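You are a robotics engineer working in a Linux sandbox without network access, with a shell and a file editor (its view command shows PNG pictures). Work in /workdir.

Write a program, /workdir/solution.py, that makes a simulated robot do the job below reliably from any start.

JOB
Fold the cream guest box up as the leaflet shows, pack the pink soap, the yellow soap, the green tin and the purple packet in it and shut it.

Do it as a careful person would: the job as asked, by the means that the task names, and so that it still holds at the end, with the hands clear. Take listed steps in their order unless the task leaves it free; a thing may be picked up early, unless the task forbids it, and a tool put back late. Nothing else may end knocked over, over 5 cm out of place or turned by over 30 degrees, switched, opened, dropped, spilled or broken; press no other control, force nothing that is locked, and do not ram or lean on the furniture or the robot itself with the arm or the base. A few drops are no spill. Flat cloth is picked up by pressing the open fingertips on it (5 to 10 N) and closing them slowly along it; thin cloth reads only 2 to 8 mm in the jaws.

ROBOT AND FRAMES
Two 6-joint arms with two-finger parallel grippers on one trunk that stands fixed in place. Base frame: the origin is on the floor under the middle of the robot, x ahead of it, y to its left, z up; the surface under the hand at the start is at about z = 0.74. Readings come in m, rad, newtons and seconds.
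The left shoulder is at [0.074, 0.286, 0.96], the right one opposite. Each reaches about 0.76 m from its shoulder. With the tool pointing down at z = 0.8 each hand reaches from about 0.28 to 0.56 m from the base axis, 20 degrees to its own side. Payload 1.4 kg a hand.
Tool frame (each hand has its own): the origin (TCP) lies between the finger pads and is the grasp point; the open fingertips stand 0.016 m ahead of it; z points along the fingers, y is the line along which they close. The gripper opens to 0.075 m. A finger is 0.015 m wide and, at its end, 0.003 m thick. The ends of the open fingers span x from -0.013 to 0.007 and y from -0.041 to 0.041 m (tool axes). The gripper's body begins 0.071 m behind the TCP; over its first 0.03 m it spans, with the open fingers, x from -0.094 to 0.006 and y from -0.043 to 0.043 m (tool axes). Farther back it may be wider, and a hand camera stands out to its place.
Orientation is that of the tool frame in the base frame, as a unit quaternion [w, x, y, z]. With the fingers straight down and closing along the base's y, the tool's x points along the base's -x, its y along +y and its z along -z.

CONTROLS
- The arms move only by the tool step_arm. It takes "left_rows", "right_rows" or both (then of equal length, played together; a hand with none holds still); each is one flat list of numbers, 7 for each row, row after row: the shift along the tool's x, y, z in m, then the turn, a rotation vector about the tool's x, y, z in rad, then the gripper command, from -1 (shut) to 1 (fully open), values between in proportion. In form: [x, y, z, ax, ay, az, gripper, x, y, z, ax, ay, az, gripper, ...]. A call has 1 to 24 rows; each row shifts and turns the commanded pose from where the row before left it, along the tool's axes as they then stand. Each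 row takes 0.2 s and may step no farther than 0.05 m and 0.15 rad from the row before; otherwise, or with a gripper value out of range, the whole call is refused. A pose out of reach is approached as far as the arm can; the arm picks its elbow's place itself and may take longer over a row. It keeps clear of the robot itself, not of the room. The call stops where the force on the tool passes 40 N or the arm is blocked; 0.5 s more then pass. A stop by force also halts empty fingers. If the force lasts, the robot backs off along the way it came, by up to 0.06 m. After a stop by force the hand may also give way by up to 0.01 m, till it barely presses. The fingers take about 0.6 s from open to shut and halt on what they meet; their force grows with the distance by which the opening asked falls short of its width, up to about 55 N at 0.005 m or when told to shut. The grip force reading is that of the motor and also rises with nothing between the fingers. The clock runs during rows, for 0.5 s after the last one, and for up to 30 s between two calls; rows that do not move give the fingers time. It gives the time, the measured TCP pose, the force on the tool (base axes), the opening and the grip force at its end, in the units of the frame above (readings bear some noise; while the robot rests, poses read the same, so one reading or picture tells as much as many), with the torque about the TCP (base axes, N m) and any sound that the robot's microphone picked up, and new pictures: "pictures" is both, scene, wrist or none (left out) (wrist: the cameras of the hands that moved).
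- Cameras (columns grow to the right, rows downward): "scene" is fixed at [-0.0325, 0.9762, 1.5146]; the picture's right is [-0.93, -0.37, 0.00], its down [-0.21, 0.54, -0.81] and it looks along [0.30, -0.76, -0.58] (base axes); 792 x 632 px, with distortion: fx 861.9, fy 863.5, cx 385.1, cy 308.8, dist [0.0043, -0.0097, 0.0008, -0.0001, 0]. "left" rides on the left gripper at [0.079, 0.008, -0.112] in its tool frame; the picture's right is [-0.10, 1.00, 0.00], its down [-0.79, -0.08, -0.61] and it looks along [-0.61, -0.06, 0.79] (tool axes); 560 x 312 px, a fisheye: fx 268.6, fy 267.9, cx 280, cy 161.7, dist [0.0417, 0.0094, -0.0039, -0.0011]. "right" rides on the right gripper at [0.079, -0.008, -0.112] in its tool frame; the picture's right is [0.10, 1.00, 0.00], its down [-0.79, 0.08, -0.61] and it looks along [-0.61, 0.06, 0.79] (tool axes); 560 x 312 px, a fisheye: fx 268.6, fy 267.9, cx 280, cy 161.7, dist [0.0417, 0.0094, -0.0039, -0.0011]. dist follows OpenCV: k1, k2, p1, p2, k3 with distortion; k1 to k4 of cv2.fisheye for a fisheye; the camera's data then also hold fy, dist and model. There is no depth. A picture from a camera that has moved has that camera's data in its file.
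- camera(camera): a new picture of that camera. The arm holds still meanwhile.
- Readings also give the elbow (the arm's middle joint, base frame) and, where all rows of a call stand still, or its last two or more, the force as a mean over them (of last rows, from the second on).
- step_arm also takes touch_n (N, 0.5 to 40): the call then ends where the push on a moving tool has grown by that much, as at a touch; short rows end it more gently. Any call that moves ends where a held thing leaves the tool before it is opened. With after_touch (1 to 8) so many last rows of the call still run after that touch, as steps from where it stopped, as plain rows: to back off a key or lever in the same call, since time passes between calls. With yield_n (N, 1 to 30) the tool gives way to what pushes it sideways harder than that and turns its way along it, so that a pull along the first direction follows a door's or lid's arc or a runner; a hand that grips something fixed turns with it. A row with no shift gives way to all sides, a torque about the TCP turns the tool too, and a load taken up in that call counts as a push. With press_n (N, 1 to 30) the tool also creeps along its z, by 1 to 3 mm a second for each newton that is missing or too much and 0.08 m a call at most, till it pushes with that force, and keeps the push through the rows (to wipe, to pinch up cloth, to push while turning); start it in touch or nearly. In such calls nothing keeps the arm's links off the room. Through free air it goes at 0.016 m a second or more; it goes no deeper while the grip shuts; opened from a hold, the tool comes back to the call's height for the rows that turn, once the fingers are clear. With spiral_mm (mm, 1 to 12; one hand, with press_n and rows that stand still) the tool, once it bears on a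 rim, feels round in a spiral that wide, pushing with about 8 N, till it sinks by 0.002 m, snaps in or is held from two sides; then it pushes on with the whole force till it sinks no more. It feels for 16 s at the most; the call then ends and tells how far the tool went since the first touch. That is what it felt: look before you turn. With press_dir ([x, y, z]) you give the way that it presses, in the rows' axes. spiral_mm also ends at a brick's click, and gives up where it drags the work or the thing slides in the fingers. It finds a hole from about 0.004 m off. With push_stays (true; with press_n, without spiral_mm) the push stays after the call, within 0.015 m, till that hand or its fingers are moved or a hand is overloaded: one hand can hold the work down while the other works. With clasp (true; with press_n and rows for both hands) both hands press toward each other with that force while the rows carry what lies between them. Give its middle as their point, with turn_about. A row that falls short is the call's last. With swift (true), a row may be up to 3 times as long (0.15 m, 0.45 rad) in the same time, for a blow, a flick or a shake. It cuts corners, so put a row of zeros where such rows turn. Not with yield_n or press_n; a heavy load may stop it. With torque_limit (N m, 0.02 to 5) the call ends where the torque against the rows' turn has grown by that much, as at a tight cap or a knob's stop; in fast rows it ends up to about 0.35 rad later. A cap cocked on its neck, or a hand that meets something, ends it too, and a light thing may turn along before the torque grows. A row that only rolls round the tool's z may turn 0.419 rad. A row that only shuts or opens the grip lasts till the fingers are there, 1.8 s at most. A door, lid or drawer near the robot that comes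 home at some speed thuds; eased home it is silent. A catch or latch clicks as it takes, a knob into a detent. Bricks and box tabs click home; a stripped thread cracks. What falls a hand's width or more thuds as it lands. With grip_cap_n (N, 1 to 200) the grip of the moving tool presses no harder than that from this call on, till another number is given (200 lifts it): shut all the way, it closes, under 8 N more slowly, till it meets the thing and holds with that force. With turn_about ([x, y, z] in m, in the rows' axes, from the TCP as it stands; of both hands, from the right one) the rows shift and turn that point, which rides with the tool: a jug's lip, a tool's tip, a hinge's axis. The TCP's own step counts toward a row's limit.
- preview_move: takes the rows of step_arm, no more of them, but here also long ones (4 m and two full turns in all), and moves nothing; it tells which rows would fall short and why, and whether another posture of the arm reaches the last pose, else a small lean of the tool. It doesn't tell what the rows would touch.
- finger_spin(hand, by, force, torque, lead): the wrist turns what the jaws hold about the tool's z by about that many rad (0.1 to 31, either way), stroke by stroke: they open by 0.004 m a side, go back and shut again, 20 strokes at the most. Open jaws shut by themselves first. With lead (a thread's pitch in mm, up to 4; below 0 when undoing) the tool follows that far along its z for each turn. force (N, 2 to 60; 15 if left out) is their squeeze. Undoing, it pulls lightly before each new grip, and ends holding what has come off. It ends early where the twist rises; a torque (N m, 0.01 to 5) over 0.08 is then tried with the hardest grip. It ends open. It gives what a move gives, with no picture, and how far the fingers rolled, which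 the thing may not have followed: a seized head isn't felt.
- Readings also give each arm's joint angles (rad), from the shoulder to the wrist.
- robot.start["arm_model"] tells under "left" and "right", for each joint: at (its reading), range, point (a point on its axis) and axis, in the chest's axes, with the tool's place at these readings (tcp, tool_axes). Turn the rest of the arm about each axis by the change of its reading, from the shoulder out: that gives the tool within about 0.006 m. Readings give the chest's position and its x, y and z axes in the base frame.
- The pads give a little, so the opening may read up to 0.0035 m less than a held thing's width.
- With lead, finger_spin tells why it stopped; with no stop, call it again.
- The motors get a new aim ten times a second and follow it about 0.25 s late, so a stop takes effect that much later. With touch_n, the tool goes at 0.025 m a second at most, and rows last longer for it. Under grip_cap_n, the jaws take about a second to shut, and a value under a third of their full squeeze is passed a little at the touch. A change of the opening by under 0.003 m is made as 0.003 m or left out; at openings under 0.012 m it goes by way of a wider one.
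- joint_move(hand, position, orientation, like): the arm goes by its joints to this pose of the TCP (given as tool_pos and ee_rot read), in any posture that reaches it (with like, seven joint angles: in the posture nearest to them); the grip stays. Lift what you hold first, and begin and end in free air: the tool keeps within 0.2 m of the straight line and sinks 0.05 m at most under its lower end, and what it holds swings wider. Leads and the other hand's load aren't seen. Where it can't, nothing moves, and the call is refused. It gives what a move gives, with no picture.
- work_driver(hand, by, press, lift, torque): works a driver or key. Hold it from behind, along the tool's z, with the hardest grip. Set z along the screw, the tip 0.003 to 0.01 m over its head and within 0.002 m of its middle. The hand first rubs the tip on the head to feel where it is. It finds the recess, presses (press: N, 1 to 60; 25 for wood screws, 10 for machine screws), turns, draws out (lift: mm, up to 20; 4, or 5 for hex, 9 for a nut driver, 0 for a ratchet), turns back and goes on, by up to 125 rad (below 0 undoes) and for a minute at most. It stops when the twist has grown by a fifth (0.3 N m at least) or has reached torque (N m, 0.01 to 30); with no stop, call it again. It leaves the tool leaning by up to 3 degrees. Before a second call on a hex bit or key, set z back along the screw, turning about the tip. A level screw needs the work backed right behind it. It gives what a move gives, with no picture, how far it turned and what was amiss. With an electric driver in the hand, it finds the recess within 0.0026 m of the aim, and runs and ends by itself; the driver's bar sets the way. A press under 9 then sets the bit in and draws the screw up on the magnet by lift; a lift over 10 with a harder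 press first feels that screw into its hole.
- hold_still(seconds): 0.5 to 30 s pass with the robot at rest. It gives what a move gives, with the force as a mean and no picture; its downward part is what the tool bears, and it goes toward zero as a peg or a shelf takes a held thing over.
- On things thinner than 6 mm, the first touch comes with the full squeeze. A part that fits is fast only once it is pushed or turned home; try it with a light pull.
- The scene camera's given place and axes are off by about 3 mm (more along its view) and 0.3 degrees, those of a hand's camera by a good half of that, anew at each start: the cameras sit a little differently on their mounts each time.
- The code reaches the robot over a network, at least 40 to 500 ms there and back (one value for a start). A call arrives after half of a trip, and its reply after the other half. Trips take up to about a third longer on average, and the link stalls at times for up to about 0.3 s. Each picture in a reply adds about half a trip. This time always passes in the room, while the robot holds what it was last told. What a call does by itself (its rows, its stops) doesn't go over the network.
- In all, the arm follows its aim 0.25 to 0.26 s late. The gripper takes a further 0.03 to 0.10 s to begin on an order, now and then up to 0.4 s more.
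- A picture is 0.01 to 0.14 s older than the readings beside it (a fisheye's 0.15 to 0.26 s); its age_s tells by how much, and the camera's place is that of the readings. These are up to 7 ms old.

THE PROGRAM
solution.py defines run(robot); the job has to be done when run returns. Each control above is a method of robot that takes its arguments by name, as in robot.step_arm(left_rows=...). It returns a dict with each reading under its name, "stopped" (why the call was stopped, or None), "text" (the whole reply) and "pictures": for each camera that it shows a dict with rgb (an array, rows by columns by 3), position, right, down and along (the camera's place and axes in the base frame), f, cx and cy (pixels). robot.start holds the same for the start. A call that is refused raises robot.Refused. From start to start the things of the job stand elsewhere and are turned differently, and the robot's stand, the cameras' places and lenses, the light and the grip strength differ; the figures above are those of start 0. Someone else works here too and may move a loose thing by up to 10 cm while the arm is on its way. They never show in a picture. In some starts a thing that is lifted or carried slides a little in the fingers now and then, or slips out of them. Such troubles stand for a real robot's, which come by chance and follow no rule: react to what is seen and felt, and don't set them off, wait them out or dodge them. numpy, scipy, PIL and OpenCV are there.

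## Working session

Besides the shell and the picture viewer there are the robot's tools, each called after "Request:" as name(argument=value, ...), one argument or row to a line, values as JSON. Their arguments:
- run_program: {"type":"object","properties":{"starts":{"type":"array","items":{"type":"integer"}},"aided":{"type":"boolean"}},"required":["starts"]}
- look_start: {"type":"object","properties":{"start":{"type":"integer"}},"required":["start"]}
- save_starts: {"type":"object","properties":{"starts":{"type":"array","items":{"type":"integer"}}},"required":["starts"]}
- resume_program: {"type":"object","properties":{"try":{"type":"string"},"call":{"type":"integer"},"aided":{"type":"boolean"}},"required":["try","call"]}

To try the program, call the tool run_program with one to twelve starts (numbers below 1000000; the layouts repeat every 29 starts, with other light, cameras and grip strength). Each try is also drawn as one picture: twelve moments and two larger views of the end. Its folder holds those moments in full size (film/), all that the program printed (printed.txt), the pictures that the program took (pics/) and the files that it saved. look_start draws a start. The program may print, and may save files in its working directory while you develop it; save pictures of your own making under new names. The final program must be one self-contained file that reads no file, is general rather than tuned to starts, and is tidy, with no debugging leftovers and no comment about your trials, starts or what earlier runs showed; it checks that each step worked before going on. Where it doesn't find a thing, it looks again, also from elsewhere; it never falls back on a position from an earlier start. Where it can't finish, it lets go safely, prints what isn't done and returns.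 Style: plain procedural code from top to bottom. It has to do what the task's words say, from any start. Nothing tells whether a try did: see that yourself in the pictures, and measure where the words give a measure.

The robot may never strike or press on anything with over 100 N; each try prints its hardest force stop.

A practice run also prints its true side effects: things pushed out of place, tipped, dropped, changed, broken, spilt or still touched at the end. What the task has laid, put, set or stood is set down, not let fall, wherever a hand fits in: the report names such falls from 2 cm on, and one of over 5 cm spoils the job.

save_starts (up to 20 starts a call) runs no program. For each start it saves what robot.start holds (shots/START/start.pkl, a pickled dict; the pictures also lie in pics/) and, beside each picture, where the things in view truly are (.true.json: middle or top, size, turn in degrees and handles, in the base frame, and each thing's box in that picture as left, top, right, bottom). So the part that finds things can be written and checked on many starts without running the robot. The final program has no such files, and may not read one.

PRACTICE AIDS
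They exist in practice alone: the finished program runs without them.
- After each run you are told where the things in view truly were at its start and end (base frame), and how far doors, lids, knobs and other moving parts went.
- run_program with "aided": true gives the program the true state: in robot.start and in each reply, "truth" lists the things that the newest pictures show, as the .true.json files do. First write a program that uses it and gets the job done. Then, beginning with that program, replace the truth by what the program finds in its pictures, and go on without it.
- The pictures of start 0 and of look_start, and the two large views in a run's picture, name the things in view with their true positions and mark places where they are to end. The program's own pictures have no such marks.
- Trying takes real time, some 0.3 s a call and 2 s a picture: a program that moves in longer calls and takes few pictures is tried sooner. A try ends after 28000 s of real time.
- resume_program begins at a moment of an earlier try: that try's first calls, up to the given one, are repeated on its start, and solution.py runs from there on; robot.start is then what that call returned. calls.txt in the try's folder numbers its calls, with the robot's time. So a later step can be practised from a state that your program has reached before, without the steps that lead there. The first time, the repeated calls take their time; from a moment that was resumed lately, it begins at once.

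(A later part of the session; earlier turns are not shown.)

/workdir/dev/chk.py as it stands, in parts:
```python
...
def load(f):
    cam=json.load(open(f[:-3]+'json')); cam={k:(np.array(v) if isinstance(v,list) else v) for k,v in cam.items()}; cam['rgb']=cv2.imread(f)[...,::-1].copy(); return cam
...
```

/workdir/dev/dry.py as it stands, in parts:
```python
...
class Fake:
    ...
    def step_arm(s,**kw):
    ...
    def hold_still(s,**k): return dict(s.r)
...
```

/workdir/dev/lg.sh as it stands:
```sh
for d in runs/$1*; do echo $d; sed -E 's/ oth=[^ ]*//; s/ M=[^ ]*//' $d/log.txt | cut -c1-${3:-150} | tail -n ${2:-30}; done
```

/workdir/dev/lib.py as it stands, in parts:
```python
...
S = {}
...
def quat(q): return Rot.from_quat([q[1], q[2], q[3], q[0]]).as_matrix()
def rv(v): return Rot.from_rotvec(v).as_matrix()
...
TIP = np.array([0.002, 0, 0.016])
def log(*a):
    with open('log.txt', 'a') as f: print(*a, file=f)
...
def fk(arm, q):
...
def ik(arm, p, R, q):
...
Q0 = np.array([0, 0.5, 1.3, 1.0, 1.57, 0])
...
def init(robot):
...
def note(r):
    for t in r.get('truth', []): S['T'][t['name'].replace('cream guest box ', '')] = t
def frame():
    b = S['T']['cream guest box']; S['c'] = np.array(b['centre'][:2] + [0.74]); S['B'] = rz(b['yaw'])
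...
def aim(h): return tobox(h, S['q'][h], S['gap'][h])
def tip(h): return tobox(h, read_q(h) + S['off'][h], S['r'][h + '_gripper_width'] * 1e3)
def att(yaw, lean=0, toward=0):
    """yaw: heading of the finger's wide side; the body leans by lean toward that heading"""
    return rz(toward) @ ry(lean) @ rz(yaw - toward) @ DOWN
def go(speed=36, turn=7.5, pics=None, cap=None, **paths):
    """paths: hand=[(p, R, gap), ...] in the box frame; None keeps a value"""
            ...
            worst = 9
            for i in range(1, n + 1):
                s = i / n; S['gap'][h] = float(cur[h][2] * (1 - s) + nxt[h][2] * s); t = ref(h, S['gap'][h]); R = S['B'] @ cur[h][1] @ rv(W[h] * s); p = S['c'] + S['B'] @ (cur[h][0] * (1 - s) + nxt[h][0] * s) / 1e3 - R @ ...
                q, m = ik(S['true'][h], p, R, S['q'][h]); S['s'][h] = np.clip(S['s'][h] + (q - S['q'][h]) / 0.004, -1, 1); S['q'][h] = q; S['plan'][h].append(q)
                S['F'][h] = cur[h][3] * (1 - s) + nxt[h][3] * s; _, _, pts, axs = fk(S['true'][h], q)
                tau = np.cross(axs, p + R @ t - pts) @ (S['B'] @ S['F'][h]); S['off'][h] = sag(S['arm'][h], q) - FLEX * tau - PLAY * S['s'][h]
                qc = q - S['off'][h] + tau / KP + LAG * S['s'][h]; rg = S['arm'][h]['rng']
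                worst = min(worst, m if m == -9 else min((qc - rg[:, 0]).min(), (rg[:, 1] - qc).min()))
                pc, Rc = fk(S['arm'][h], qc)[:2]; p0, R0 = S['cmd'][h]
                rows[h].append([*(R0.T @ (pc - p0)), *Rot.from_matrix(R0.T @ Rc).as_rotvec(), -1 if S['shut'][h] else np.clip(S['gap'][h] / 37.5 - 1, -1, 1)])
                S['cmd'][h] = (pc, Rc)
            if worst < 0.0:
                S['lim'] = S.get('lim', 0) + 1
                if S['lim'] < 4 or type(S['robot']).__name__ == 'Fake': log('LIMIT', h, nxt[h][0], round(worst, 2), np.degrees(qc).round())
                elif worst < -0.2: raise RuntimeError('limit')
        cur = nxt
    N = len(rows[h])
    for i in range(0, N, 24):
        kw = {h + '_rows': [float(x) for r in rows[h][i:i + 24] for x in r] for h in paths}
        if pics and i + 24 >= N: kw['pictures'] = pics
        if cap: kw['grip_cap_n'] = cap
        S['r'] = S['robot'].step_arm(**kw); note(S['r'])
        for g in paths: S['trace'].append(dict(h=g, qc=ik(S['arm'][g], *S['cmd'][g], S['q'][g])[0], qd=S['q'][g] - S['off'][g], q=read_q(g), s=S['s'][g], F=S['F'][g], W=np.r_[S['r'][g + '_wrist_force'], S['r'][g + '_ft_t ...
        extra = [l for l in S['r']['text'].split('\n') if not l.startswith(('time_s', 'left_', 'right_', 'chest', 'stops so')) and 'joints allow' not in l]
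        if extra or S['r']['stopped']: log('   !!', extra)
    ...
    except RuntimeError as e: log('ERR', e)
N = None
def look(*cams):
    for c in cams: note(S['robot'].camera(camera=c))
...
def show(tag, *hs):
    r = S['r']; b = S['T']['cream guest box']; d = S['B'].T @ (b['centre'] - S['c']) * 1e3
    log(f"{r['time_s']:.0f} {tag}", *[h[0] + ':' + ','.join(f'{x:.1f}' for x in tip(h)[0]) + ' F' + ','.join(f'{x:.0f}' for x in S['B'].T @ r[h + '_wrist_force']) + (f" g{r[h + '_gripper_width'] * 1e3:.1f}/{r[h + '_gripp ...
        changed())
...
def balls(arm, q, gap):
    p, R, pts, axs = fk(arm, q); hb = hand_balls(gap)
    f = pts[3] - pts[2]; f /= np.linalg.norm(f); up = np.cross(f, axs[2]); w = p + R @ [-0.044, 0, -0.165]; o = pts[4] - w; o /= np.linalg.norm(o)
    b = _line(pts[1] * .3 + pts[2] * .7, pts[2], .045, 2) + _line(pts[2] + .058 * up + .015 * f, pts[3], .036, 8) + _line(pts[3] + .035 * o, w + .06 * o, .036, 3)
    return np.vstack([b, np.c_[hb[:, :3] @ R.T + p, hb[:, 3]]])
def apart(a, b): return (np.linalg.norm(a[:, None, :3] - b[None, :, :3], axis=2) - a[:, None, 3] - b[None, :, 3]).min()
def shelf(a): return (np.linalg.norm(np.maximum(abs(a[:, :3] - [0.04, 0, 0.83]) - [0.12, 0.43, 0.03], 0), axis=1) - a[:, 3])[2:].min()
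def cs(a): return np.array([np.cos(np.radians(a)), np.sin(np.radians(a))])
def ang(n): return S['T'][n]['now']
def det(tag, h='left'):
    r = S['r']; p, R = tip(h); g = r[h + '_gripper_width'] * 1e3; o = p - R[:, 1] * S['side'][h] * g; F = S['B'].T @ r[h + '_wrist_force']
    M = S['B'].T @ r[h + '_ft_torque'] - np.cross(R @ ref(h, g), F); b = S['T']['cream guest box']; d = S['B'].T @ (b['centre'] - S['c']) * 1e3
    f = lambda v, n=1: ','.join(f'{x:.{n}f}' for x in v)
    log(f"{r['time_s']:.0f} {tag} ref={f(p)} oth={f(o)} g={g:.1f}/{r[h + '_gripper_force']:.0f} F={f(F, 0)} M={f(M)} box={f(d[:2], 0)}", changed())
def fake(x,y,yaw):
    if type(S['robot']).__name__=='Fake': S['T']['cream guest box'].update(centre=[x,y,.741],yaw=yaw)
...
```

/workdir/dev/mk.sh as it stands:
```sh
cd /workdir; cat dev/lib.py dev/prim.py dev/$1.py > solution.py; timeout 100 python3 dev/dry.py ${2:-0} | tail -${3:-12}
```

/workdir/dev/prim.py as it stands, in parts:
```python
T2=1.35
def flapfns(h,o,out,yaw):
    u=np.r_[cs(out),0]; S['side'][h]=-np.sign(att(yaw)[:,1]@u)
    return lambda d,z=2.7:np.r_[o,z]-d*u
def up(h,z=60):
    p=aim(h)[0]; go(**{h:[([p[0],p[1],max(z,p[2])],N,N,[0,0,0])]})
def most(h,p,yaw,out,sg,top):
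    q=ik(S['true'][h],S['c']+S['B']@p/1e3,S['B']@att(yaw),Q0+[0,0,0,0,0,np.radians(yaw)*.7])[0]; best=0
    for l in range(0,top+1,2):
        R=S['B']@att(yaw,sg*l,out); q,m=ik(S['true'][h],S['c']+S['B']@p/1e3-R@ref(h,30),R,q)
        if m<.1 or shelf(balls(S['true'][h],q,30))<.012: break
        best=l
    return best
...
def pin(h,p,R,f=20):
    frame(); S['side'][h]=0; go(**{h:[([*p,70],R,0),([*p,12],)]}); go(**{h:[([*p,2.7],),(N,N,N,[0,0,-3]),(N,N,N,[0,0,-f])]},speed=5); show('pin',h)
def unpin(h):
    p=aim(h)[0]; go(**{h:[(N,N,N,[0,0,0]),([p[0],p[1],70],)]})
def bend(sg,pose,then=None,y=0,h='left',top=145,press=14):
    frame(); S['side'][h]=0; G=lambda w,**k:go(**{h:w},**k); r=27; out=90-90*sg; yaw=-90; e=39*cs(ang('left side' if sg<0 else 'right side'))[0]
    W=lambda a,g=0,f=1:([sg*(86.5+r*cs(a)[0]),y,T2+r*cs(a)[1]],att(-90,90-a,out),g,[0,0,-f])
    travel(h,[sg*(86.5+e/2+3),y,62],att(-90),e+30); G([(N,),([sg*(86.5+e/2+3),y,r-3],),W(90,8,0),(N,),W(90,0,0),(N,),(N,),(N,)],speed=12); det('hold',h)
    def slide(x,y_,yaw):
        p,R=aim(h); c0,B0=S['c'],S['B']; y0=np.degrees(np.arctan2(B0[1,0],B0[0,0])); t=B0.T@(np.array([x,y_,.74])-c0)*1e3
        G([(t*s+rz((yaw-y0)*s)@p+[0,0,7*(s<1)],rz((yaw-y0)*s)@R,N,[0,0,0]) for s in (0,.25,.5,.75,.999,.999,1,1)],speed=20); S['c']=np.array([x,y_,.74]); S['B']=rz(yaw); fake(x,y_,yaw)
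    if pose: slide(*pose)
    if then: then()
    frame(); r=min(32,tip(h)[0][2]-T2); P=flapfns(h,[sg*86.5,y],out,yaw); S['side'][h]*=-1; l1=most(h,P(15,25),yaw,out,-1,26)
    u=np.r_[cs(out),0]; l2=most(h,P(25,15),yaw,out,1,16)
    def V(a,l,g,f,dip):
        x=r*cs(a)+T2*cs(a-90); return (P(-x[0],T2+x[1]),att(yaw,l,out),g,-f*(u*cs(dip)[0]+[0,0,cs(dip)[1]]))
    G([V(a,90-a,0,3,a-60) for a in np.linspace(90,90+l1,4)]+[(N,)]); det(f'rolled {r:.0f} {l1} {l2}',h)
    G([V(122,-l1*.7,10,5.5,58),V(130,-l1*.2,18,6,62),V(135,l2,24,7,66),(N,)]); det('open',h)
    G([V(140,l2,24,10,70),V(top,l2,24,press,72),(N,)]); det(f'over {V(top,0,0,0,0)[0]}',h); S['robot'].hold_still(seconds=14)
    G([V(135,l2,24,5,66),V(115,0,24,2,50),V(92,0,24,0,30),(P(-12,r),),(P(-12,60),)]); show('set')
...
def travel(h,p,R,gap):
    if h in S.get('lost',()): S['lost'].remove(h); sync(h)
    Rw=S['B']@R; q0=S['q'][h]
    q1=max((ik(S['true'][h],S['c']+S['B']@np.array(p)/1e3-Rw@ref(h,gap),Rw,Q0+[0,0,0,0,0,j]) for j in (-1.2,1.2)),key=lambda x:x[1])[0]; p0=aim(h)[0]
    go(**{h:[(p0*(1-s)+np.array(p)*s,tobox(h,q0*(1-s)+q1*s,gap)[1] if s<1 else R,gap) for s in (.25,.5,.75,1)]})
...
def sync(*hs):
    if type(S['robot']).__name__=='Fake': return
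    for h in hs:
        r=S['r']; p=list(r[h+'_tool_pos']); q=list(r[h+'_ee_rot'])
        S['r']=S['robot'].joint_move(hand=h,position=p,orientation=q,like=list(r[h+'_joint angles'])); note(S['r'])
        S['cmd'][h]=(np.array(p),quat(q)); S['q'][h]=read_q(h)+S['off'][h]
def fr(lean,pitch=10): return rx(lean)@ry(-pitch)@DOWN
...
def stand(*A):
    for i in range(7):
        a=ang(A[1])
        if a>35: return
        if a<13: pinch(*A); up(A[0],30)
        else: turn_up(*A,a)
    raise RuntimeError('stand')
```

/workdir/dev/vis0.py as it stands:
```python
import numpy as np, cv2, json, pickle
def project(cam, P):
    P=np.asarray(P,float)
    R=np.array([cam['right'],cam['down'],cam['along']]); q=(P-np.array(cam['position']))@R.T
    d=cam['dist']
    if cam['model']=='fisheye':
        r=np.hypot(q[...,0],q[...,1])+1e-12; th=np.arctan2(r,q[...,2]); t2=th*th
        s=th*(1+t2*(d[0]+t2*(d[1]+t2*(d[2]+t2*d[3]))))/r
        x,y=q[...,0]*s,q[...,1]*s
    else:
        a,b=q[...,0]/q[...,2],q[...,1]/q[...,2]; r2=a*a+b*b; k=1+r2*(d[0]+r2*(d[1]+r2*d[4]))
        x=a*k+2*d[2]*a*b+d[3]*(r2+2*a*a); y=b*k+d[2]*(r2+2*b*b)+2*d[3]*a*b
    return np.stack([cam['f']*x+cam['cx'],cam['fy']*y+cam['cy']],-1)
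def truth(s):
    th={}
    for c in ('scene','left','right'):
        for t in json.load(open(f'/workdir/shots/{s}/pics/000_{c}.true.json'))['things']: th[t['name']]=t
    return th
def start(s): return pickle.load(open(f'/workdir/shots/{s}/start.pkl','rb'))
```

```bash
cd /workdir && cat > dev/e8.py <<'E'
KEY=0.377
def main(robot):
    fake(.368,.148,-1); look('scene'); h='right'; frame(); flapfns(h,[0,0],-90,0); G=lambda w,**k:go(**{h:w},**k)
    if type(robot).__name__=='Fake': pin('left',[-20,15],att(0,25,90),22); G([([-7,-52,17],fr(0,20),29)])
    p=aim(h)[0]; g0=S['gap'][h]; det('start',h)
    for g in (22,17,13.5,10): G([(p-[0,g0-g+0.,0]*np.array([1,.45,1]),N,g),(N,),(N,)]); det('cl',h)
    G([(N,N,6.8),(N,),(N,)]); det('cl',h)
    go(left=[(aim('left')[0]+[0,0,25],)]); go(left=[(aim('left')[0]+[0,40,80],)]); sync('left'); look('scene')
    R=att(90,22,80); S['side']['left']=0; go(left=[([72,30,90],R,0)]); go(left=[([72,-62,62],),(N,),([72,-62,50],)],speed=15); go(left=[([72,-62,44],)],speed=3)
    for f in (4,8,12,17,22,27): go(left=[(N,N,N,[0,0,-f]),(N,)]); det('press')
    look('scene'); go(left=[(N,N,N,[0,0,0]),([72,-62,65],),([72,30,90],)]); show('off')
    S['side'][h]=0; G([(N,N,30),(N,),(N,)]); det('open',h); look('scene')
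E
sh dev/mk.sh e8 0
```

```text
call 12 arms,shelfL,shelfR,tableL,tableR [-18.6 197.3  62.6  69.6  72. ] [array([ 72., -62.,  50.]), array([ -7. , -60.6,  17. ])]
call 13 arms,shelfL,shelfR,tableL,tableR [ -8.2 196.5  62.6  63.6  72. ] [array([ 72., -62.,  44.]), array([ -7. , -60.6,  17. ])]
call 14 arms,shelfL,shelfR,tableL,tableR [-14.9 203.3  62.6  63.6  72. ] [array([ 72., -62.,  44.]), array([ -7. , -60.6,  17. ])]
call 15 arms,shelfL,shelfR,tableL,tableR [ -7.9 221.3  62.6  63.6  72. ] [array([ 72., -62.,  44.]), array([ -7. , -60.6,  17. ])]
call 16 arms,shelfL,shelfR,tableL,tableR [ -7.9 214.7  62.6  63.6  72. ] [array([ 72., -62.,  44.]), array([ -7. , -60.6,  17. ])]
call 17 arms,shelfL,shelfR,tableL,tableR [-11.5 205.9  62.6  63.6  72. ] [array([ 72., -62.,  44.]), array([ -7. , -60.6,  17. ])]
call 18 arms,shelfL,shelfR,tableL,tableR [-14.3 196.5  62.6  63.6  72. ] [array([ 72., -62.,  44.]), array([ -7. , -60.6,  17. ])]
call 19 arms,shelfL,shelfR,tableL,tableR [ -7.9 187.1  62.6  63.6  72. ] [array([ 72., -62.,  44.]), array([ -7. , -60.6,  17. ])]
q [array([ 15.,  54.,  98.,  47.,  85., 102.]), array([ 52.,  56.,  69.,  48., 105.,  53.])] apart -10
call 20 arms,shelfL,shelfR,tableL,tableR [-14.7 194.4  62.6  63.6  72. ] [array([72., 30., 90.]), array([ -7. , -60.6,  17. ])]
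q [array([ 2., 38., 91., 57., 68., 87.]), array([ 52.,  56.,  69.,  48., 105.,  53.])] apart 19
calls 21 time 38
```

```bash
cd /workdir && cat > dev/srch.py <<'E'
import sys; sys.argv=['x','0']; __name__='srch'
exec(open('/workdir/dev/dry.py').read())
f=Fake(0); KEY=0.377; init(f)
def box(x,y,yaw): fake(x,y,yaw); frame()
def solve(h,p,R,gap=0):
    R=S['B']@R
    q,m=max((ik(S['true'][h],S['c']+S['B']@np.array(p)/1e3-R@TIP,R,Q0+[0,0,0,0,0,j]) for j in (-1.2,1.2)),key=lambda x:x[1])
    return q,m,balls(S['true'][h],q,gap)
E
cat > /tmp/s1.py <<'E'
exec(open('/workdir/dev/srch.py').read())
box(.368,.148,-1)
for xr,pitch in ((-7,20),(-45,20),(-45,30)):
  q,m,br=solve('right',[xr,-63,17],fr(0,pitch),9); out=[]
  for x in (-78,55,78):
    for yaw in range(-150,151,30):
        for lean,tw in [(0,0)]+[(l,t) for l in (18,32) for t in range(0,360,45)]:
            q,m,b=solve('left',[x,-62,44],att(yaw,lean,tw))
            if m>.1: out.append((round(apart(b,br)*1e3),x,yaw,lean,tw))
  print(xr,pitch,sorted(out)[::-1][:8], sorted(o for o in out if o[3]<20)[::-1][:4])
E
python3 /tmp/s1.py
```

```text
-7 20 [(22, 78, 90, 32, 45), (14, 78, 60, 18, 45), (14, 78, 0, 32, 90), (13, -78, 60, 32, 135), (12, 55, 60, 32, 45), (9, 78, 30, 18, 45), (8, 78, -60, 18, 45), (6, 78, 90, 32, 90)] [(14, 78, 60, 18, 45), (9, 78, 30, 18, 45), (8, 78, -60, 18, 45), (4, 78, -30, 18, 90)]
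-45 20 [(58, 78, 90, 32, 45), (50, 78, 60, 18, 45), (43, 55, 60, 32, 45), (41, 78, -30, 32, 90), (40, 78, 90, 18, 45), (37, 78, 30, 18, 45), (36, 55, 90, 32, 45), (34, 78, -120, 32, 45)] [(50, 78, 60, 18, 45), (40, 78, 90, 18, 45), (37, 78, 30, 18, 45), (33, 78, 60, 18, 90)]
-45 30 [(69, 78, 90, 32, 45), (64, 78, 60, 18, 45), (61, 55, 60, 32, 45), (54, 78, 90, 18, 45), (51, 55, 90, 32, 45), (50, 78, -30, 32, 90), (46, 78, 60, 32, 90), (45, 78, 30, 18, 45)] [(64, 78, 60, 18, 45), (54, 78, 90, 18, 45), (45, 78, 30, 18, 45), (44, 78, 60, 18, 90)]
```

```bash
cd /workdir && sed -i 's/att(90,22,80)/att(80,28,45)/; s/\[72,/[77,/g' dev/e8.py && sh dev/mk.sh e8 0
```

```text
q [array([46., 21., 86., 73., 90., 46.]), array([-0.,  4., 96., 80., 90., -1.])] apart 210
q [array([  3.,  28., 111.,  45.,  75.,  -3.]), array([ 52.,  56.,  69.,  48., 105.,  53.])] apart 63
call 11 arms,shelfL,shelfR,tableL,tableR [ -0.4 118.8  62.6 102.9  72. ] [array([77., 30., 90.]), array([ -7. , -60.6,  17. ])]
q [array([14., 73., 62., 66., 84., 89.]), array([ 52.,  56.,  69.,  48., 105.,  53.])] apart 25
q [array([ 3., 58., 58., 86., 70., 75.]), array([ 52.,  56.,  69.,  48., 105.,  53.])] apart 45
calls 21 time 38
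```

Request:
resume_program(
  try="049_start0",
  call=97,
  aided=true,
)

```text
start 0: the program ran to its end; ended at 330 s after 5 calls; force stops 0; side effects: guest box front is still touched; guest box inner is still touched; picture: runs/050_start0/film.png
truly, at the start (base frame, m): cream guest box middle [0.377, 0.099, 0.741], turned -10.0 degrees; pink soap middle [0.31, -0.202, 0.756], turned -114.0 degrees; cream guest box inside top [0.377, 0.101, 0.743], turned -10.0 degrees; yellow soap middle [0.277, -0.279, 0.756], turned -114.0 degrees; green tin middle [0.38, -0.232, 0.755], turned -114.0 degrees; purple packet middle [0.346, -0.309, 0.756], turned -114.0 degrees; cream guest box left front ear middle [0.257, 0.032, 0.741], turned to -0.0 degrees (shut 90.0, open 0.0); cream guest box left side middle [0.272, 0.118, 0.741], turned to 0.0 degrees (shut 90.0, open 0.0); cream guest box front wall middle [0.362, 0.014, 0.741], turned to -0.0 degrees (shut 90.0, open 0.0); cream guest box wall top middle [0.358, -0.008, 0.741], turned to -0.0 degrees (shut 90.0, open 0.0); cream guest box inner wall middle [0.354, -0.03, 0.741], turned to 0.0 degrees (shut 90.0, open 0.0); cherry wood tray middle [0.328, -0.256, 0.746], turned -114.0 degrees; cream guest box left back ear middle [0.287, 0.202, 0.741], turned to 0.0 degrees (shut 90.0, open 0.0); cream guest box back wall middle [0.392, 0.184, 0.741], turned to -0.0 degrees (shut 90.0, open 0.0); cream guest box right front ear middle [0.466, -0.005, 0.741], turned to -0.0 degrees (shut 90.0, open 0.0); cream guest box right side middle [0.481, 0.081, 0.741], turned to 0.0 degrees (shut 90.0, open 0.0)
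truly, at the end (base frame, m): cream guest box middle [0.37, 0.15, 0.742], turned -1.0 degrees; pink soap middle [0.31, -0.202, 0.756], turned -114.0 degrees; cream guest box inside top [0.37, 0.152, 0.743], turned -1.0 degrees; yellow soap middle [0.277, -0.279, 0.756], turned -114.0 degrees; green tin middle [0.38, -0.232, 0.755], turned -114.0 degrees; purple packet middle [0.346, -0.309, 0.756], turned -114.0 degrees; cream guest box inner wall middle [0.368, 0.09, 0.763], turned to 99.8 degrees (shut 90.0, open 0.0); cream guest box front wall middle [0.368, 0.083, 0.761], turned to 89.5 degrees (shut 90.0, open 0.0); cream guest box wall top middle [0.368, 0.087, 0.781], turned to 80.7 degrees (shut 90.0, open 0.0); cream guest box left front ear middle [0.305, 0.088, 0.762], turned to 89.5 degrees (shut 90.0, open 0.0); cream guest box left back ear middle [0.306, 0.216, 0.762], turned to 86.7 degrees (shut 90.0, open 0.0); cream guest box left side middle [0.282, 0.152, 0.761], turned to 88.2 degrees (shut 90.0, open 0.0); cream guest box back wall middle [0.371, 0.236, 0.741], turned to 0.1 degrees (shut 90.0, open 0.0); cream guest box right front ear middle [0.431, 0.086, 0.762], turned to 89.5 degrees (shut 90.0, open 0.0); cream guest box right back ear middle [0.436, 0.216, 0.761], turned to 80.4 degrees (shut 90.0, open 0.0); cream guest box right side middle [0.457, 0.149, 0.761], turned to 88.2 degrees (shut 90.0, open 0.0)
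truly, parts that move: cream guest box left front ear turns from 90 (shut) to 0 (open) degrees: -0 at the start, -22.9 to 147 on the way, 89.5 at the end; cream guest box left side turns from 90 (shut) to 0 (open) degrees: 0 at the start, 0 to 146.1 on the way, 88.2 at the end; cream guest box front wall turns from 90 (shut) to 0 (open) degrees: -0 at the start, -2.6 to 90.6 on the way, 89.5 at the end; cream guest box wall top turns from 90 (shut) to 0 (open) degrees: -0 at the start, -2.1 to 98 on the way, 80.7 at the end; cream guest box inner wall turns from 90 (shut) to 0 (open) degrees: 0 at the start, -2.3 to 99.8 on the way, 99.8 at the end; cream guest box left back ear turns from 90 (shut) to 0 (open) degrees: 0 at the start, -23.4 to 146.4 on the way, 86.7 at the end; cream guest box back wall turns from 90 (shut) to 0 (open) degrees: -0 at the start, -0.3 to 0.6 on the way, 0.1 at the end; cream guest box right front ear turns from 90 (shut) to 0 (open) degrees: -0 at the start, -20.4 to 135.1 on the way, 89.5 at the end
```

```bash
cd /workdir && sh dev/lg.sh 050 60 160
```

```text
runs/050_start0
322 start ref=-9.2,-53.9,14.6 g=29.4/1 F=-1,-1,7 box=0,0 LS=90 RS=90 lfe=89 rfe=89 lbe=87 rbe=80 FW=88 WT=98 IW=58
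324 cl ref=-8.6,-54.5,14.4 g=22.8/2 F=-0,4,5 box=0,-1 
326 cl ref=-8.8,-56.8,14.8 g=18.2/13 F=1,2,7 box=0,-1 LS=89 FW=90 WT=83 IW=78
328 cl ref=-9.1,-60.4,15.1 g=14.6/12 F=0,1,8 box=0,-1 RS=89 WT=73 IW=95
   !! ['heard: click, click', 'stopped in row 3 (right hand): the held thing left the tool; the commanded pose is now the measured one']
ERR stopped
```

```bash
cd /workdir
python3 - <<'E'
s=open('dev/lib.py').read()
s=s.replace("""                pc, Rc = fk(S['arm'][h], qc)[:2]; p0, R0 = S['cmd'][h]
                rows[h].append([*(R0.T @ (pc - p0)), *Rot.from_matrix(R0.T @ Rc).as_rotvec(), -1 if S['shut'][h] else np.clip(S['gap'][h] / 37.5 - 1, -1, 1)])
                S['cmd'][h] = (pc, Rc)
""","""                rows[h].append((*fk(S['arm'][h], qc)[:2], -1 if S['shut'][h] else np.clip(S['gap'][h] / 37.5 - 1, -1, 1)))
""")
a=s.index("    N = len(rows[h])"); b=s.index("N = None")
s=s[:a]+'''    while rows[h]:
        kw = {g + '_rows': [] for g in paths}; used = []; i = 0
        while len(used) < 24 and i < len(rows[h]):
            step = {g: np.r_[S['cmd'][g][1].T @ (rows[g][i][0] - S['cmd'][g][0]), Rot.from_matrix(S['cmd'][g][1].T @ rows[g][i][1]).as_rotvec()] for g in paths}
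            over = max(1, *[max(np.linalg.norm(v[:3]) / .049, np.linalg.norm(v[3:]) / .149) for v in step.values()])
            for g in paths:
                v = step[g] / over; p0, R0 = S['cmd'][g]; S['cmd'][g] = (p0 + R0 @ v[:3], R0 @ rv(v[3:])); kw[g + '_rows'] += [*map(float, v), float(rows[g][i][2])]
            used.append(i); i += over == 1
        if pics and i == len(rows[h]): kw['pictures'] = pics
        if cap: kw['grip_cap_n'] = cap
        S['r'] = S['robot'].step_arm(**kw); note(S['r'])
        extra = [l for l in S['r']['text'].split('\\n') if not l.startswith(('time_s', 'left_', 'right_', 'chest', 'stops so')) and 'joints allow' not in l]
        if extra or S['r']['stopped']: log('   !!', [e[:70] for e in extra])
        S['clicks'] = S.get('clicks', 0) + S['r']['text'].count('click')
        if 'out of reach' in S['r']['text']: S['lost'] = S.get('lost', set()) | set(paths)
        if S['r']['stopped']:
            for g in paths: S['cmd'][g] = (np.array(S['r'][g + '_tool_pos']), quat(S['r'][g + '_ee_rot']))
            if 'left the tool' not in S['r']['text']: raise RuntimeError('stopped')
            i = used[int(S['r']['text'].split('stopped in row ')[1].split()[0]) - 1]
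        for g in paths: rows[g] = rows[g][i:]
    snap(); return True
SNAP = {}
def snap(): SNAP[round(S['r']['time_s'], 1)] = pickle.dumps({k: v for k, v in S.items() if k not in ('robot', 'r', 'arm', 'true', 'trace', 'plan')})
def run(robot):
    init(robot)
    if 'FROM' in globals():
        d = pickle.load(open(f'/workdir/runs/{FROM}/states.pkl', 'rb')); t = robot.start['time_s'] or AT
        S.update(pickle.loads(d[max(k for k in d if k < t + .2)]))
        if hasattr(type(robot), 'dry'): robot.c = dict(S['cmd']); robot.q = dict(S['q']); robot.g = dict(S['gap'])
    try: main(robot)
    except RuntimeError as e: log('ERR', e)
    finally: pickle.dump(SNAP, open('states.pkl', 'wb'))
'''+s[b:]
open('dev/lib.py','w').write(s)
s=open('dev/prim.py').read()
s+='''
def over(h,name,o,out,yaw,L,top=160):
    frame(); P=flapfns(h,o,out,yaw); sd=-S['side'][h]; S['side'][h]=0; G=lambda w,**k:go(**{h:w},**k); r=L-14; e=L*cs(ang(name))[0]
    travel(h,P(-e/2-3,62),att(yaw),e+30); G([(N,),(P(-e/2-3,r-3),),(P(0,r),N,8),(N,),(N,N,0),(N,),(N,),(N,)],speed=12); det('hold',h)
    r=min(L-8,tip(h)[0][2]-T2); S['side'][h]=sd; l1=most(h,P(15,20),yaw,out,-1,36); u=np.r_[cs(out),0]
    def V(a,l,g,f,dip):
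        x=r*cs(a)+T2*cs(a-90); return (P(-x[0],T2+x[1]),att(yaw,l,out),g,-f*(u*cs(dip)[0]+[0,0,cs(dip)[1]]))
    G([V(a,90-a,0,3,a-50) for a in np.linspace(90,90+l1,4)]+[(N,)]); det(f'rolled {r:.0f} {l1}',h)
    G([V(135,-l1*.7,9,7,66),V(145,-l1*.3,15,8,72),V(top,0,22,9,78),(N,)]); det(f'over {V(top,0,0,0,0)[0]}',h); S['robot'].hold_still(seconds=10)
    G([V(135,0,22,4,66),V(115,0,22,1,50),V(95,0,22,0,30),(P(-10,r),),(P(-10,60),)]); show('set')
'''
open('dev/prim.py','w').write(s)
E
cat > dev/e8.py <<'E'
KEY=0.377
def main(robot):
    fake(.368,.148,-1); look('scene'); h='right'; frame(); G=lambda w,**k:go(**{h:w},**k)
    if type(robot).__name__=='Fake': pin('left',[-20,15],att(0,25,90),22); G([([-7,-52,17],fr(0,20),29)])
    G([(N,N,30),(N,),(N,)]); det('open',h); G([(aim(h)[0]+[0,0,55],)]); show('clear')
    go(left=[(aim('left')[0]+[0,0,25],)]); go(left=[(aim('left')[0]+[0,60,80],)]); sync('left','right'); travel('left',[0,180,90],att(90),40); look('scene'); show('free')
    pin('right',[10,25],att(-25,38,-110),18)
    for A in (('left','left lid wing',[-82.1,178],180,90,31.2),('left','right lid wing',[82.1,178],0,90,31.2),('left','lid flap',[0,228.7],90,0,30.3)):
        S['T'].setdefault(A[1],dict(now=0))
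        try: stand(*A); over(*A)
        except RuntimeError as e: log('ERR',e); sync('left'); S['F']['left']=np.zeros(3); up('left')
    look('scene')
E
sed -i 's/for i in range(7):/for i in range(4):/' dev/prim.py; sh dev/mk.sh e8 0; tail -n 3 runs/050_start0/calls.txt
```

```text
q [array([46., 21., 86., 73., 90., 46.]), array([-0.,  4., 96., 80., 90., -1.])] apart 210
q [array([-13.,  25., 116.,  48.,  96.,  74.]), array([ 53.,  54.,  59.,  59., 105.,  54.])] apart 100
call 19 arms,shelfL,shelfR,tableL,tableR [98.4  4.9 68.1 72.3 33.2] [array([-128. ,  178. ,   27.7]), array([10. , 25. ,  2.7])]
q [array([-12.,  32., 102.,  49.,  90., -15.]), array([46., 66., 87., 22., 82., 76.])] apart 257
calls 67 time 146
100 326.3 s step_arm
101 327.8 s step_arm
102 330.1 s step_arm
```

```bash
cd /workdir && sed -i "s/        S\['T'\].setdefault(A\[1\],dict(now=0))/        travel('left',[*A[2],100],att(A[4]),40); look('left'); log(A[1] in S['T']); S['T'].setdefault(A[1],dict(now=0))/" dev/e8.py && sh dev/mk.sh e8 0 1
```

```text
calls 70 time 150
```

Request:
resume_program(
  try="050_start0",
  call=102,
  aided=true,
)

```text
start 0: the program ran to its end; ended at 524 s after 78 calls; force stops 0; side effects: guest box is still touched; guest box roll is still touched; picture: runs/051_start0/film.png
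truly, at the start (base frame, m): cream guest box middle [0.377, 0.099, 0.741], turned -10.0 degrees; pink soap middle [0.31, -0.202, 0.756], turned -114.0 degrees; cream guest box inside top [0.377, 0.101, 0.743], turned -10.0 degrees; yellow soap middle [0.277, -0.279, 0.756], turned -114.0 degrees; green tin middle [0.38, -0.232, 0.755], turned -114.0 degrees; purple packet middle [0.346, -0.309, 0.756], turned -114.0 degrees; cream guest box left front ear middle [0.257, 0.032, 0.741], turned to -0.0 degrees (shut 90.0, open 0.0); cream guest box left side middle [0.272, 0.118, 0.741], turned to 0.0 degrees (shut 90.0, open 0.0); cream guest box front wall middle [0.362, 0.014, 0.741], turned to -0.0 degrees (shut 90.0, open 0.0); cream guest box wall top middle [0.358, -0.008, 0.741], turned to -0.0 degrees (shut 90.0, open 0.0); cream guest box inner wall middle [0.354, -0.03, 0.741], turned to 0.0 degrees (shut 90.0, open 0.0); cherry wood tray middle [0.328, -0.256, 0.746], turned -114.0 degrees; cream guest box left back ear middle [0.287, 0.202, 0.741], turned to 0.0 degrees (shut 90.0, open 0.0); cream guest box back wall middle [0.392, 0.184, 0.741], turned to -0.0 degrees (shut 90.0, open 0.0); cream guest box right front ear middle [0.466, -0.005, 0.741], turned to -0.0 degrees (shut 90.0, open 0.0); cream guest box right side middle [0.481, 0.081, 0.741], turned to 0.0 degrees (shut 90.0, open 0.0)
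truly, at the end (base frame, m): cream guest box middle [0.372, 0.151, 0.741], turned -2.0 degrees; cream guest box inside top [0.372, 0.153, 0.743], turned -2.0 degrees; yellow soap middle [0.277, -0.279, 0.756], turned -114.0 degrees; cream guest box lid flap middle [0.381, 0.386, 0.757], turned to 65.9 degrees (shut 90.0, open 0.0); cream guest box back wall middle [0.375, 0.237, 0.742], turned to 0.2 degrees (shut 90.0, open 0.0); cream guest box inner wall middle [0.37, 0.091, 0.762], turned to 96.6 degrees (shut 90.0, open 0.0); cream guest box right back ear middle [0.44, 0.215, 0.761], turned to 80.4 degrees (shut 90.0, open 0.0); cream guest box right side middle [0.459, 0.148, 0.761], turned to 88.4 degrees (shut 90.0, open 0.0); cream guest box front wall middle [0.37, 0.084, 0.761], turned to 89.2 degrees (shut 90.0, open 0.0); cream guest box wall top middle [0.37, 0.087, 0.781], turned to 82.3 degrees (shut 90.0, open 0.0); cream guest box left back ear middle [0.31, 0.218, 0.761], turned to 86.6 degrees (shut 90.0, open 0.0); cream guest box right front ear middle [0.432, 0.085, 0.762], turned to 89.5 degrees (shut 90.0, open 0.0); cream guest box lid middle [0.379, 0.318, 0.742], turned to 0.3 degrees (shut 90.0, open 0.0); cream guest box left side middle [0.285, 0.154, 0.761], turned to 88.4 degrees (shut 90.0, open 0.0); cream guest box left front ear middle [0.307, 0.09, 0.762], turned to 89.5 degrees (shut 90.0, open 0.0); cream guest box right lid wing middle [0.457, 0.318, 0.756], turned to 103.2 degrees (shut 90.0, open 0.0)
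truly, parts that move: cream guest box left front ear turns from 90 (shut) to 0 (open) degrees: -0 at the start, -0 to 90.1 on the way, 89.5 at the end; cream guest box left side turns from 90 (shut) to 0 (open) degrees: 0 at the start, 0 to 90 on the way, 88.4 at the end; cream guest box front wall turns from 90 (shut) to 0 (open) degrees: -0 at the start, -0 to 90.6 on the way, 89.2 at the end; cream guest box wall top turns from 90 (shut) to 0 (open) degrees: -0 at the start, -0 to 98 on the way, 82.3 at the end; cream guest box inner wall turns from 90 (shut) to 0 (open) degrees: 0 at the start, 0 to 99.8 on the way, 96.6 at the end; cream guest box left back ear turns from 90 (shut) to 0 (open) degrees: 0 at the start, 0 to 86.7 on the way, 86.6 at the end; cream guest box back wall turns from 90 (shut) to 0 (open) degrees: -0 at the start, -0 to 2.2 on the way, 0.2 at the end; cream guest box right front ear turns from 90 (shut) to 0 (open) degrees: -0 at the start, -0 to 89.5 on the way, 89.5 at the end
```

```bash
cd /workdir && sh dev/lg.sh 051 60 160
```

```text
runs/051_start0
332 open ref=-12.5,-70.9,9.1 g=29.8/0 F=-1,-1,0 box=0,-1 LS=88 RS=88 lfe=90 lbe=87 rbe=80 FW=89 WT=80 IW=98
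334 clear 
343 free 
349 pin r:13.7,22.0,3.1 F-4,-2,22 
True
363 lift 34 ref=-78.2,178.0,4.7 g=32.8/8 F=-3,1,27 box=0,0 lw=44
377 grip ref=-92.2,176.4,21.0 g=2.6/19 F=0,0,-2 box=1,0 WT=82 IW=97 BW=2 LID=-2 lw=61
388 hold ref=-78.8,177.8,21.3 g=2.2/36 F=0,0,1 box=-0,1 BW=1 lw=90
391 rolled 20 36 ref=-70.2,177.6,18.9 g=2.0/36 F=-2,-0,3 box=-0,1 LID=-0 lw=125
394 over [-63.8 178.    9.4] ref=-79.3,177.7,4.3 g=22.1/2 F=-2,0,5 box=-0,1 lw=94
407 set lw=66
True
422 lift 34 ref=73.3,177.6,1.1 g=32.8/3 F=1,-0,27 box=0,0 rw=45
435 grip ref=87.2,176.3,21.9 g=2.4/23 F=3,-0,0 box=-1,-0 rw=74
445 hold ref=83.1,177.6,20.5 g=2.0/55 F=0,0,2 box=1,0 rw=90
448 rolled 19 36 ref=73.7,178.0,18.8 g=2.0/55 F=2,-1,2 box=1,0 rw=126
451 over [ 64.5 178.    9.2] ref=66.8,177.9,6.2 g=22.4/1 F=3,-1,6 box=1,0 rw=172
464 set rw=103
True
480 lift 34 ref=-0.8,223.4,5.5 g=32.1/8 F=-0,2,28 box=0,0 rfe=90 fl=43
493 grip ref=-0.2,239.7,20.9 g=2.4/19 F=1,2,0 box=0,0 LID=2 fl=49
505 hold ref=-1.1,228.3,17.4 g=2.0/55 F=-0,-0,1 box=0,0 LID=0 fl=90
508 rolled 16 36 ref=-0.8,220.1,15.6 g=2.0/55 F=-2,1,3 box=0,0 fl=125
510 over [ -0.  214.1   8.1] ref=-0.6,227.6,5.3 g=22.3/3 F=-1,4,5 box=0,0 fl=93
524 set fl=66
```

```bash
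cd /workdir
cat > /tmp/s1.py <<'E'
exec(open('/workdir/dev/srch.py').read())
def lidp(t,r,o=0): return np.array([66.5,40.45])+r*cs(t)+o*cs(t+90)
def lid(t):
    P=[[x,*lidp(t,r,o),1.5] for x in np.linspace(-1,1,15)*83 for r,o in ((123,0),(100,0),(70,0))]+[[x,*lidp(t,123,30),1.5] for x in np.linspace(-67,67,15)]+[[x,*lidp(t,r,31),1.5] for x in (-82,82) for r in (40,70,105)]
    P=np.array(P)/1e3; P[:,:3]=P[:,:3]@S['B'].T+S['c']; return P
for pose in ((.37,.145,0),(.37,.145,20),(.40,.145,30)):
  box(*pose)
  for x,yaw,pitch in ((-68,0,20),(-68,0,45),(-68,180,20),(-68,180,30),(-68,180,40),(68,0,10)):
    q,m,br=solve('right',[x,-63,24],att(yaw,pitch,180),10)
    o=[]
    for t in (100,120,130,140,150,160):
        q2,m2,bl=solve('left',[30,*lidp(t,105)],att(90,10,90))
        o.append((round(apart(br,lid(t))*1e3),round(apart(br,bl)*1e3),round(m2,1)))
    print(pose,x,yaw,pitch,round(m,2),round(shelf(br)*1e3),*[f'{a}/{b}/{c}' for a,b,c in o])
E
python3 /tmp/s1.py
```

```text
(0.37, 0.145, 0) -68 0 20 0.78 5 35/51/0.5 -3/28/0.4 -9/19/0.3 -12/16/0.3 -6/19/0.2 -8/15/0.2
(0.37, 0.145, 0) -68 0 45 0.85 -17 35/114/0.5 6/90/0.4 -1/82/0.3 -5/73/0.3 -6/63/0.2 -5/53/0.2
(0.37, 0.145, 0) -68 180 20 0.11 15 49/109/0.5 19/82/0.4 14/70/0.3 8/56/0.3 2/44/0.2 3/38/0.2
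(0.37, 0.145, 0) -68 180 30 0.14 -4 56/121/0.5 33/98/0.4 26/83/0.3 17/71/0.3 7/61/0.2 6/56/0.2
(0.37, 0.145, 0) -68 180 40 0.16 -25 65/140/0.5 47/115/0.4 38/101/0.3 27/90/0.3 14/82/0.2 7/78/0.2
(0.37, 0.145, 0) 68 0 10 -9 145 51/21/0.5 12/-3/0.4 -4/-11/0.3 1/-9/0.3 -1/-3/0.2 0/-10/0.2
(0.37, 0.145, 20) -68 0 20 0.93 38 35/41/0.1 -3/31/-0.0 -9/21/-0.0 -12/15/-0.1 -6/17/-0.1 -8/15/-0.1
(0.37, 0.145, 20) -68 0 45 1.02 10 35/114/0.1 6/90/-0.0 -1/82/-0.0 -5/73/-0.1 -6/63/-0.1 -5/53/-0.1
(0.37, 0.145, 20) -68 180 20 -0.38 39 47/109/0.1 19/82/-0.0 14/70/-0.0 8/56/-0.1 2/44/-0.1 3/38/-0.1
(0.37, 0.145, 20) -68 180 30 -0.37 26 56/121/0.1 33/98/-0.0 26/83/-0.0 17/71/-0.1 7/61/-0.1 6/56/-0.1
(0.37, 0.145, 20) -68 180 40 -0.39 -5 65/140/0.1 47/115/-0.0 38/101/-0.0 27/90/-0.1 14/82/-0.1 7/78/-0.1
(0.37, 0.145, 20) 68 0 10 -9 143 59/18/0.1 20/-13/-0.0 5/-19/-0.0 3/-19/-0.1 4/-17/-0.1 7/-35/-0.1
(0.4, 0.145, 30) -68 0 20 0.91 91 35/40/-0.1 -3/24/-0.2 -9/20/-0.2 -12/18/-0.2 -6/20/-0.3 -8/15/-0.3
(0.4, 0.145, 30) -68 0 45 1.05 66 35/114/-0.1 6/90/-0.2 -1/82/-0.2 -5/73/-0.2 -6/63/-0.3 -5/53/-0.3
(0.4, 0.145, 30) -68 180 20 -0.69 88 49/109/-0.1 19/82/-0.2 14/70/-0.2 8/56/-0.2 2/44/-0.3 3/38/-0.3
(0.4, 0.145, 30) -68 180 30 -0.69 74 56/121/-0.1 33/98/-0.2 26/83/-0.2 17/71/-0.2 7/61/-0.3 6/56/-0.3
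(0.4, 0.145, 30) -68 180 40 -0.7 49 65/140/-0.1 47/115/-0.2 38/101/-0.2 27/90/-0.2 14/82/-0.3 7/78/-0.3
(0.4, 0.145, 30) 68 0 10 -9 163 59/17/-0.1 17/-15/-0.2 2/-30/-0.2 -2/-46/-0.2 0/-38/-0.3 3/-22/-0.3
```

```bash
cd /workdir && python3 - <<'E'
s=open('dev/prim.py').read()
s=s.replace("G([V(135,-l1*.7,9,7,66),V(145,-l1*.3,15,8,72),V(top,0,22,9,78),(N,)])","G([V(90+l1,-l1,0,6,l1),V(135,-l1*.7,9,7,47),V(145,-l1*.3,15,7,57),V(top,0,22,6,72),(N,)])")
s=s.replace("G([V(135,0,22,4,66),V(115,0,22,1,50)","G([V(135,0,22,3,50),V(115,0,22,1,30)")
s=s.replace("G([V(122,-l1*.7,10,5.5,58),V(130,-l1*.2,18,6,62),V(135,l2,24,7,66),(N,)])","G([V(90+l1,-l1,0,5,l1+8),V(122,-l1*.7,10,5.5,42),V(130,-l1*.2,18,6,50),V(135,l2,24,7,58),(N,)])")
s+='''
def lidp(b,t,r,o=0,x=0): return np.r_[x,np.array([66.5,T2])+39.1*cs(b)+r*cs(t)+o*cs(t+90)]
def lift_lid(h='left'):
    frame(); S['side'][h]=0; G=lambda w,**k:go(**{h:w},**k); e=30*cs(ang('lid flap'))[0]
    travel(h,[0,228.7+e/2,62],att(0),30); G([(N,),([0,228.7+e/2,13],),([0,228.7,15],N,8),(N,),(N,N,0),(N,),(N,),(N,)],speed=12); det('hold',h)
    W=lambda b,f:(lidp(b,b+f*5,123.1,14),att(0,b*.8,-90),N,np.r_[0,f*cs(b+90)])
    G([W(b,1.3) for b in (15,30,45,55)]+[(N,)]); det('up',h); G([W(40,.6),W(28,0),(N,N,20),(N,),(N,),(lidp(28,28,123,55),)]); show('rest')
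def push_lid(top,h='left'):
    frame(); S['side'][h]=0; G=lambda w,**k:go(**{h:w},**k); b0=ang('back wall'); l0=ang('lid'); R=att(90,10,90); E=lambda b,l:lidp(b,b+l,124.5,x=30)
    travel(h,E(b0,l0)+[0,30,60],R,0); G([(E(b0,l0)+[0,25,-22],),(N,)])
    G([(E(b0+(90-b0)*s,l0+8*s)+[0,2,-25],N,N,[0,-1.2*min(1,2*s),0]) for s in np.linspace(0,1,6)]+[(N,)],speed=15); det('90',h)
    for t in range(int(l0)+105,top+1,10): lid_to(t)
def lid_to(t,f=2,h='left'):
    go(speed=10,**{h:[(lidp(90,t,98,-T2,30)+[0,4,0],N,N,np.r_[0,f*cs(t+90)]),(N,)]}); det(f't{t}',h)
'''
open('dev/prim.py','w').write(s)
E
cat > dev/e8.py <<'E'
KEY=0.377; FROM='051_start0'; AT=524
def main(robot):
    for A in (('left','left lid wing',[-82.1,178],180,90,31.2),('left','lid flap',[0,228.7],90,0,30.3)):
        travel('left',[*A[2],100],att(A[4]),40); look('left'); over(*A,top=155 if A[3]==180 else 165)
    lift_lid(); push_lid(120); robot.hold_still(seconds=8); go(left=[(lidp(b,b+15,98,x=30),N,N,[0,0,0]) for b in (80,60,45)]+[(lidp(45,60,124,x=30)+[0,30,40],)],speed=15); look('scene'); show('rest')
    unpin('right'); R=att(180,20,180); travel('right',[-68,-63,75],R,32); go(right=[([-68,-63,26],),(N,N,14),(N,),(N,N,5),(N,),(N,),(N,N,N,[0,0,-8])],speed=10); det('wall','right')
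    push_lid(138); go(right=[(N,N,22,[0,0,0]),(N,),(N,),([-78,-63,52],),([-90,-160,70],)],speed=15); look('scene','left')
    for t in (145,152,158,164,170,176,181): lid_to(t)
    for f in (5,10): lid_to(181,f)
    go(left=[(N,N,N,[0,0,0]),([30,-20,130],)]); show('off'); go(left=[([30,150,200],)]); look('scene'); robot.hold_still(seconds=5); look('scene'); show('end')
E
sh dev/mk.sh e8 0; tail -n 1 runs/051_start0/calls.txt
```

```text
call 37 arms,shelfL,shelfR,tableL,tableR [ 84.9 197.7 -12.4 119.2  93.5] [array([ 30. , -19.9,  78.4]), array([ -90., -160.,   70.])]
call 38 arms,shelfL,shelfR,tableL,tableR [ 83.6 195.2 -12.4 109.6  93.5] [array([ 30. , -23.3,  68.8]), array([ -90., -160.,   70.])]
call 39 arms,shelfL,shelfR,tableL,tableR [ 83.8 193.3 -12.4  99.6  93.5] [array([ 30. , -25.8,  58.8]), array([ -90., -160.,   70.])]
call 40 arms,shelfL,shelfR,tableL,tableR [ 85.4 192.  -12.4  89.4  93.5] [array([ 30. , -27.2,  48.6]), array([ -90., -160.,   70.])]
call 41 arms,shelfL,shelfR,tableL,tableR [ 90.  191.5 -12.4  80.9  93.5] [array([ 30. , -27.5,  40.1]), array([ -90., -160.,   70.])]
call 42 arms,shelfL,shelfR,tableL,tableR [ 90.  187.2 -12.4  80.9  93.5] [array([ 30. , -27.5,  40.1]), array([ -90., -160.,   70.])]
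call 43 arms,shelfL,shelfR,tableL,tableR [ 90.  179.8 -12.4  80.9  93.5] [array([ 30. , -27.5,  40.1]), array([ -90., -160.,   70.])]
call 44 arms,shelfL,shelfR,tableL,tableR [ 85.5 187.2 -12.4  80.9  93.5] [array([ 30., -20., 130.]), array([ -90., -160.,   70.])]
call 45 arms,shelfL,shelfR,tableL,tableR [123.7 232.  -12.4 182.5  93.5] [array([ 30., 150., 200.]), array([ -90., -160.,   70.])]
q [array([-3., 30., 75., 80., 80., 74.]), array([  67.,   19.,  127.,   34.,  108., -103.])] apart 233
q [array([-3., 30., 75., 80., 80., 74.]), array([  67.,   19.,  127.,   34.,  108., -103.])] apart 233
calls 45 time 103
180 524.0 s camera
```

```bash
cd /workdir && sed -i 's/(\[-78,-63,52\],),(\[-90,-160,70\],)/([-70,-63,54],),([-68,-100,60],),([-30,-190,90],)/' dev/e8.py && sh dev/mk.sh e8 0
```

```text
call 27 arms,shelfL,shelfR,tableL,tableR [172.8 271.5  -3.7 217.3  49.5] [array([ 30. , 212.2, 177. ]), array([-68., -63.,  26.])]
call 28 arms,shelfL,shelfR,tableL,tableR [172.6 244.7  -3.7 135.8  49.5] [array([ 30. , 207.2,  95. ]), array([-68., -63.,  26.])]
call 29 arms,shelfL,shelfR,tableL,tableR [104.2 234.2  -3.7 132.8  49.5] [array([ 30. ,  51.2, 138.7]), array([-68., -63.,  26.])]
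call 30 arms,shelfL,shelfR,tableL,tableR [ 99.7 230.1  -3.7 176.3  49.5] [array([ 30. ,  46.4, 135.5]), array([-68., -63.,  26.])]
call 31 arms,shelfL,shelfR,tableL,tableR [ 89.7 223.7  -3.7 170.6  49.5] [array([ 30. ,  30.3, 129.8]), array([-68., -63.,  26.])]
call 32 arms,shelfL,shelfR,tableL,tableR [ 79.4 217.5  -3.7 162.3  49.5] [array([ 30. ,  15.4, 121.5]), array([-68., -63.,  26.])]
call 33 arms,shelfL,shelfR,tableL,tableR [ 69.3 211.   -3.7 151.5  49.5] [array([ 30. ,   2.2, 110.7]), array([-68., -63.,  26.])]
call 34 arms,shelfL,shelfR,tableL,tableR [ 37.7 211.    3.1 151.5  49.5] [array([ 30. ,   2.2, 110.7]), array([ -30., -190.,   90.])]
q [array([20., 32., 94., 56., 79., 97.]), array([  54.,   14.,  129.,   33.,  106., -116.])] apart 92
q [array([-3., 30., 75., 80., 80., 74.]), array([  54.,   14.,  129.,   33.,  106., -116.])] apart 228
q [array([-3., 30., 75., 80., 80., 74.]), array([  54.,   14.,  129.,   33.,  106., -116.])] apart 228
calls 45 time 103
```

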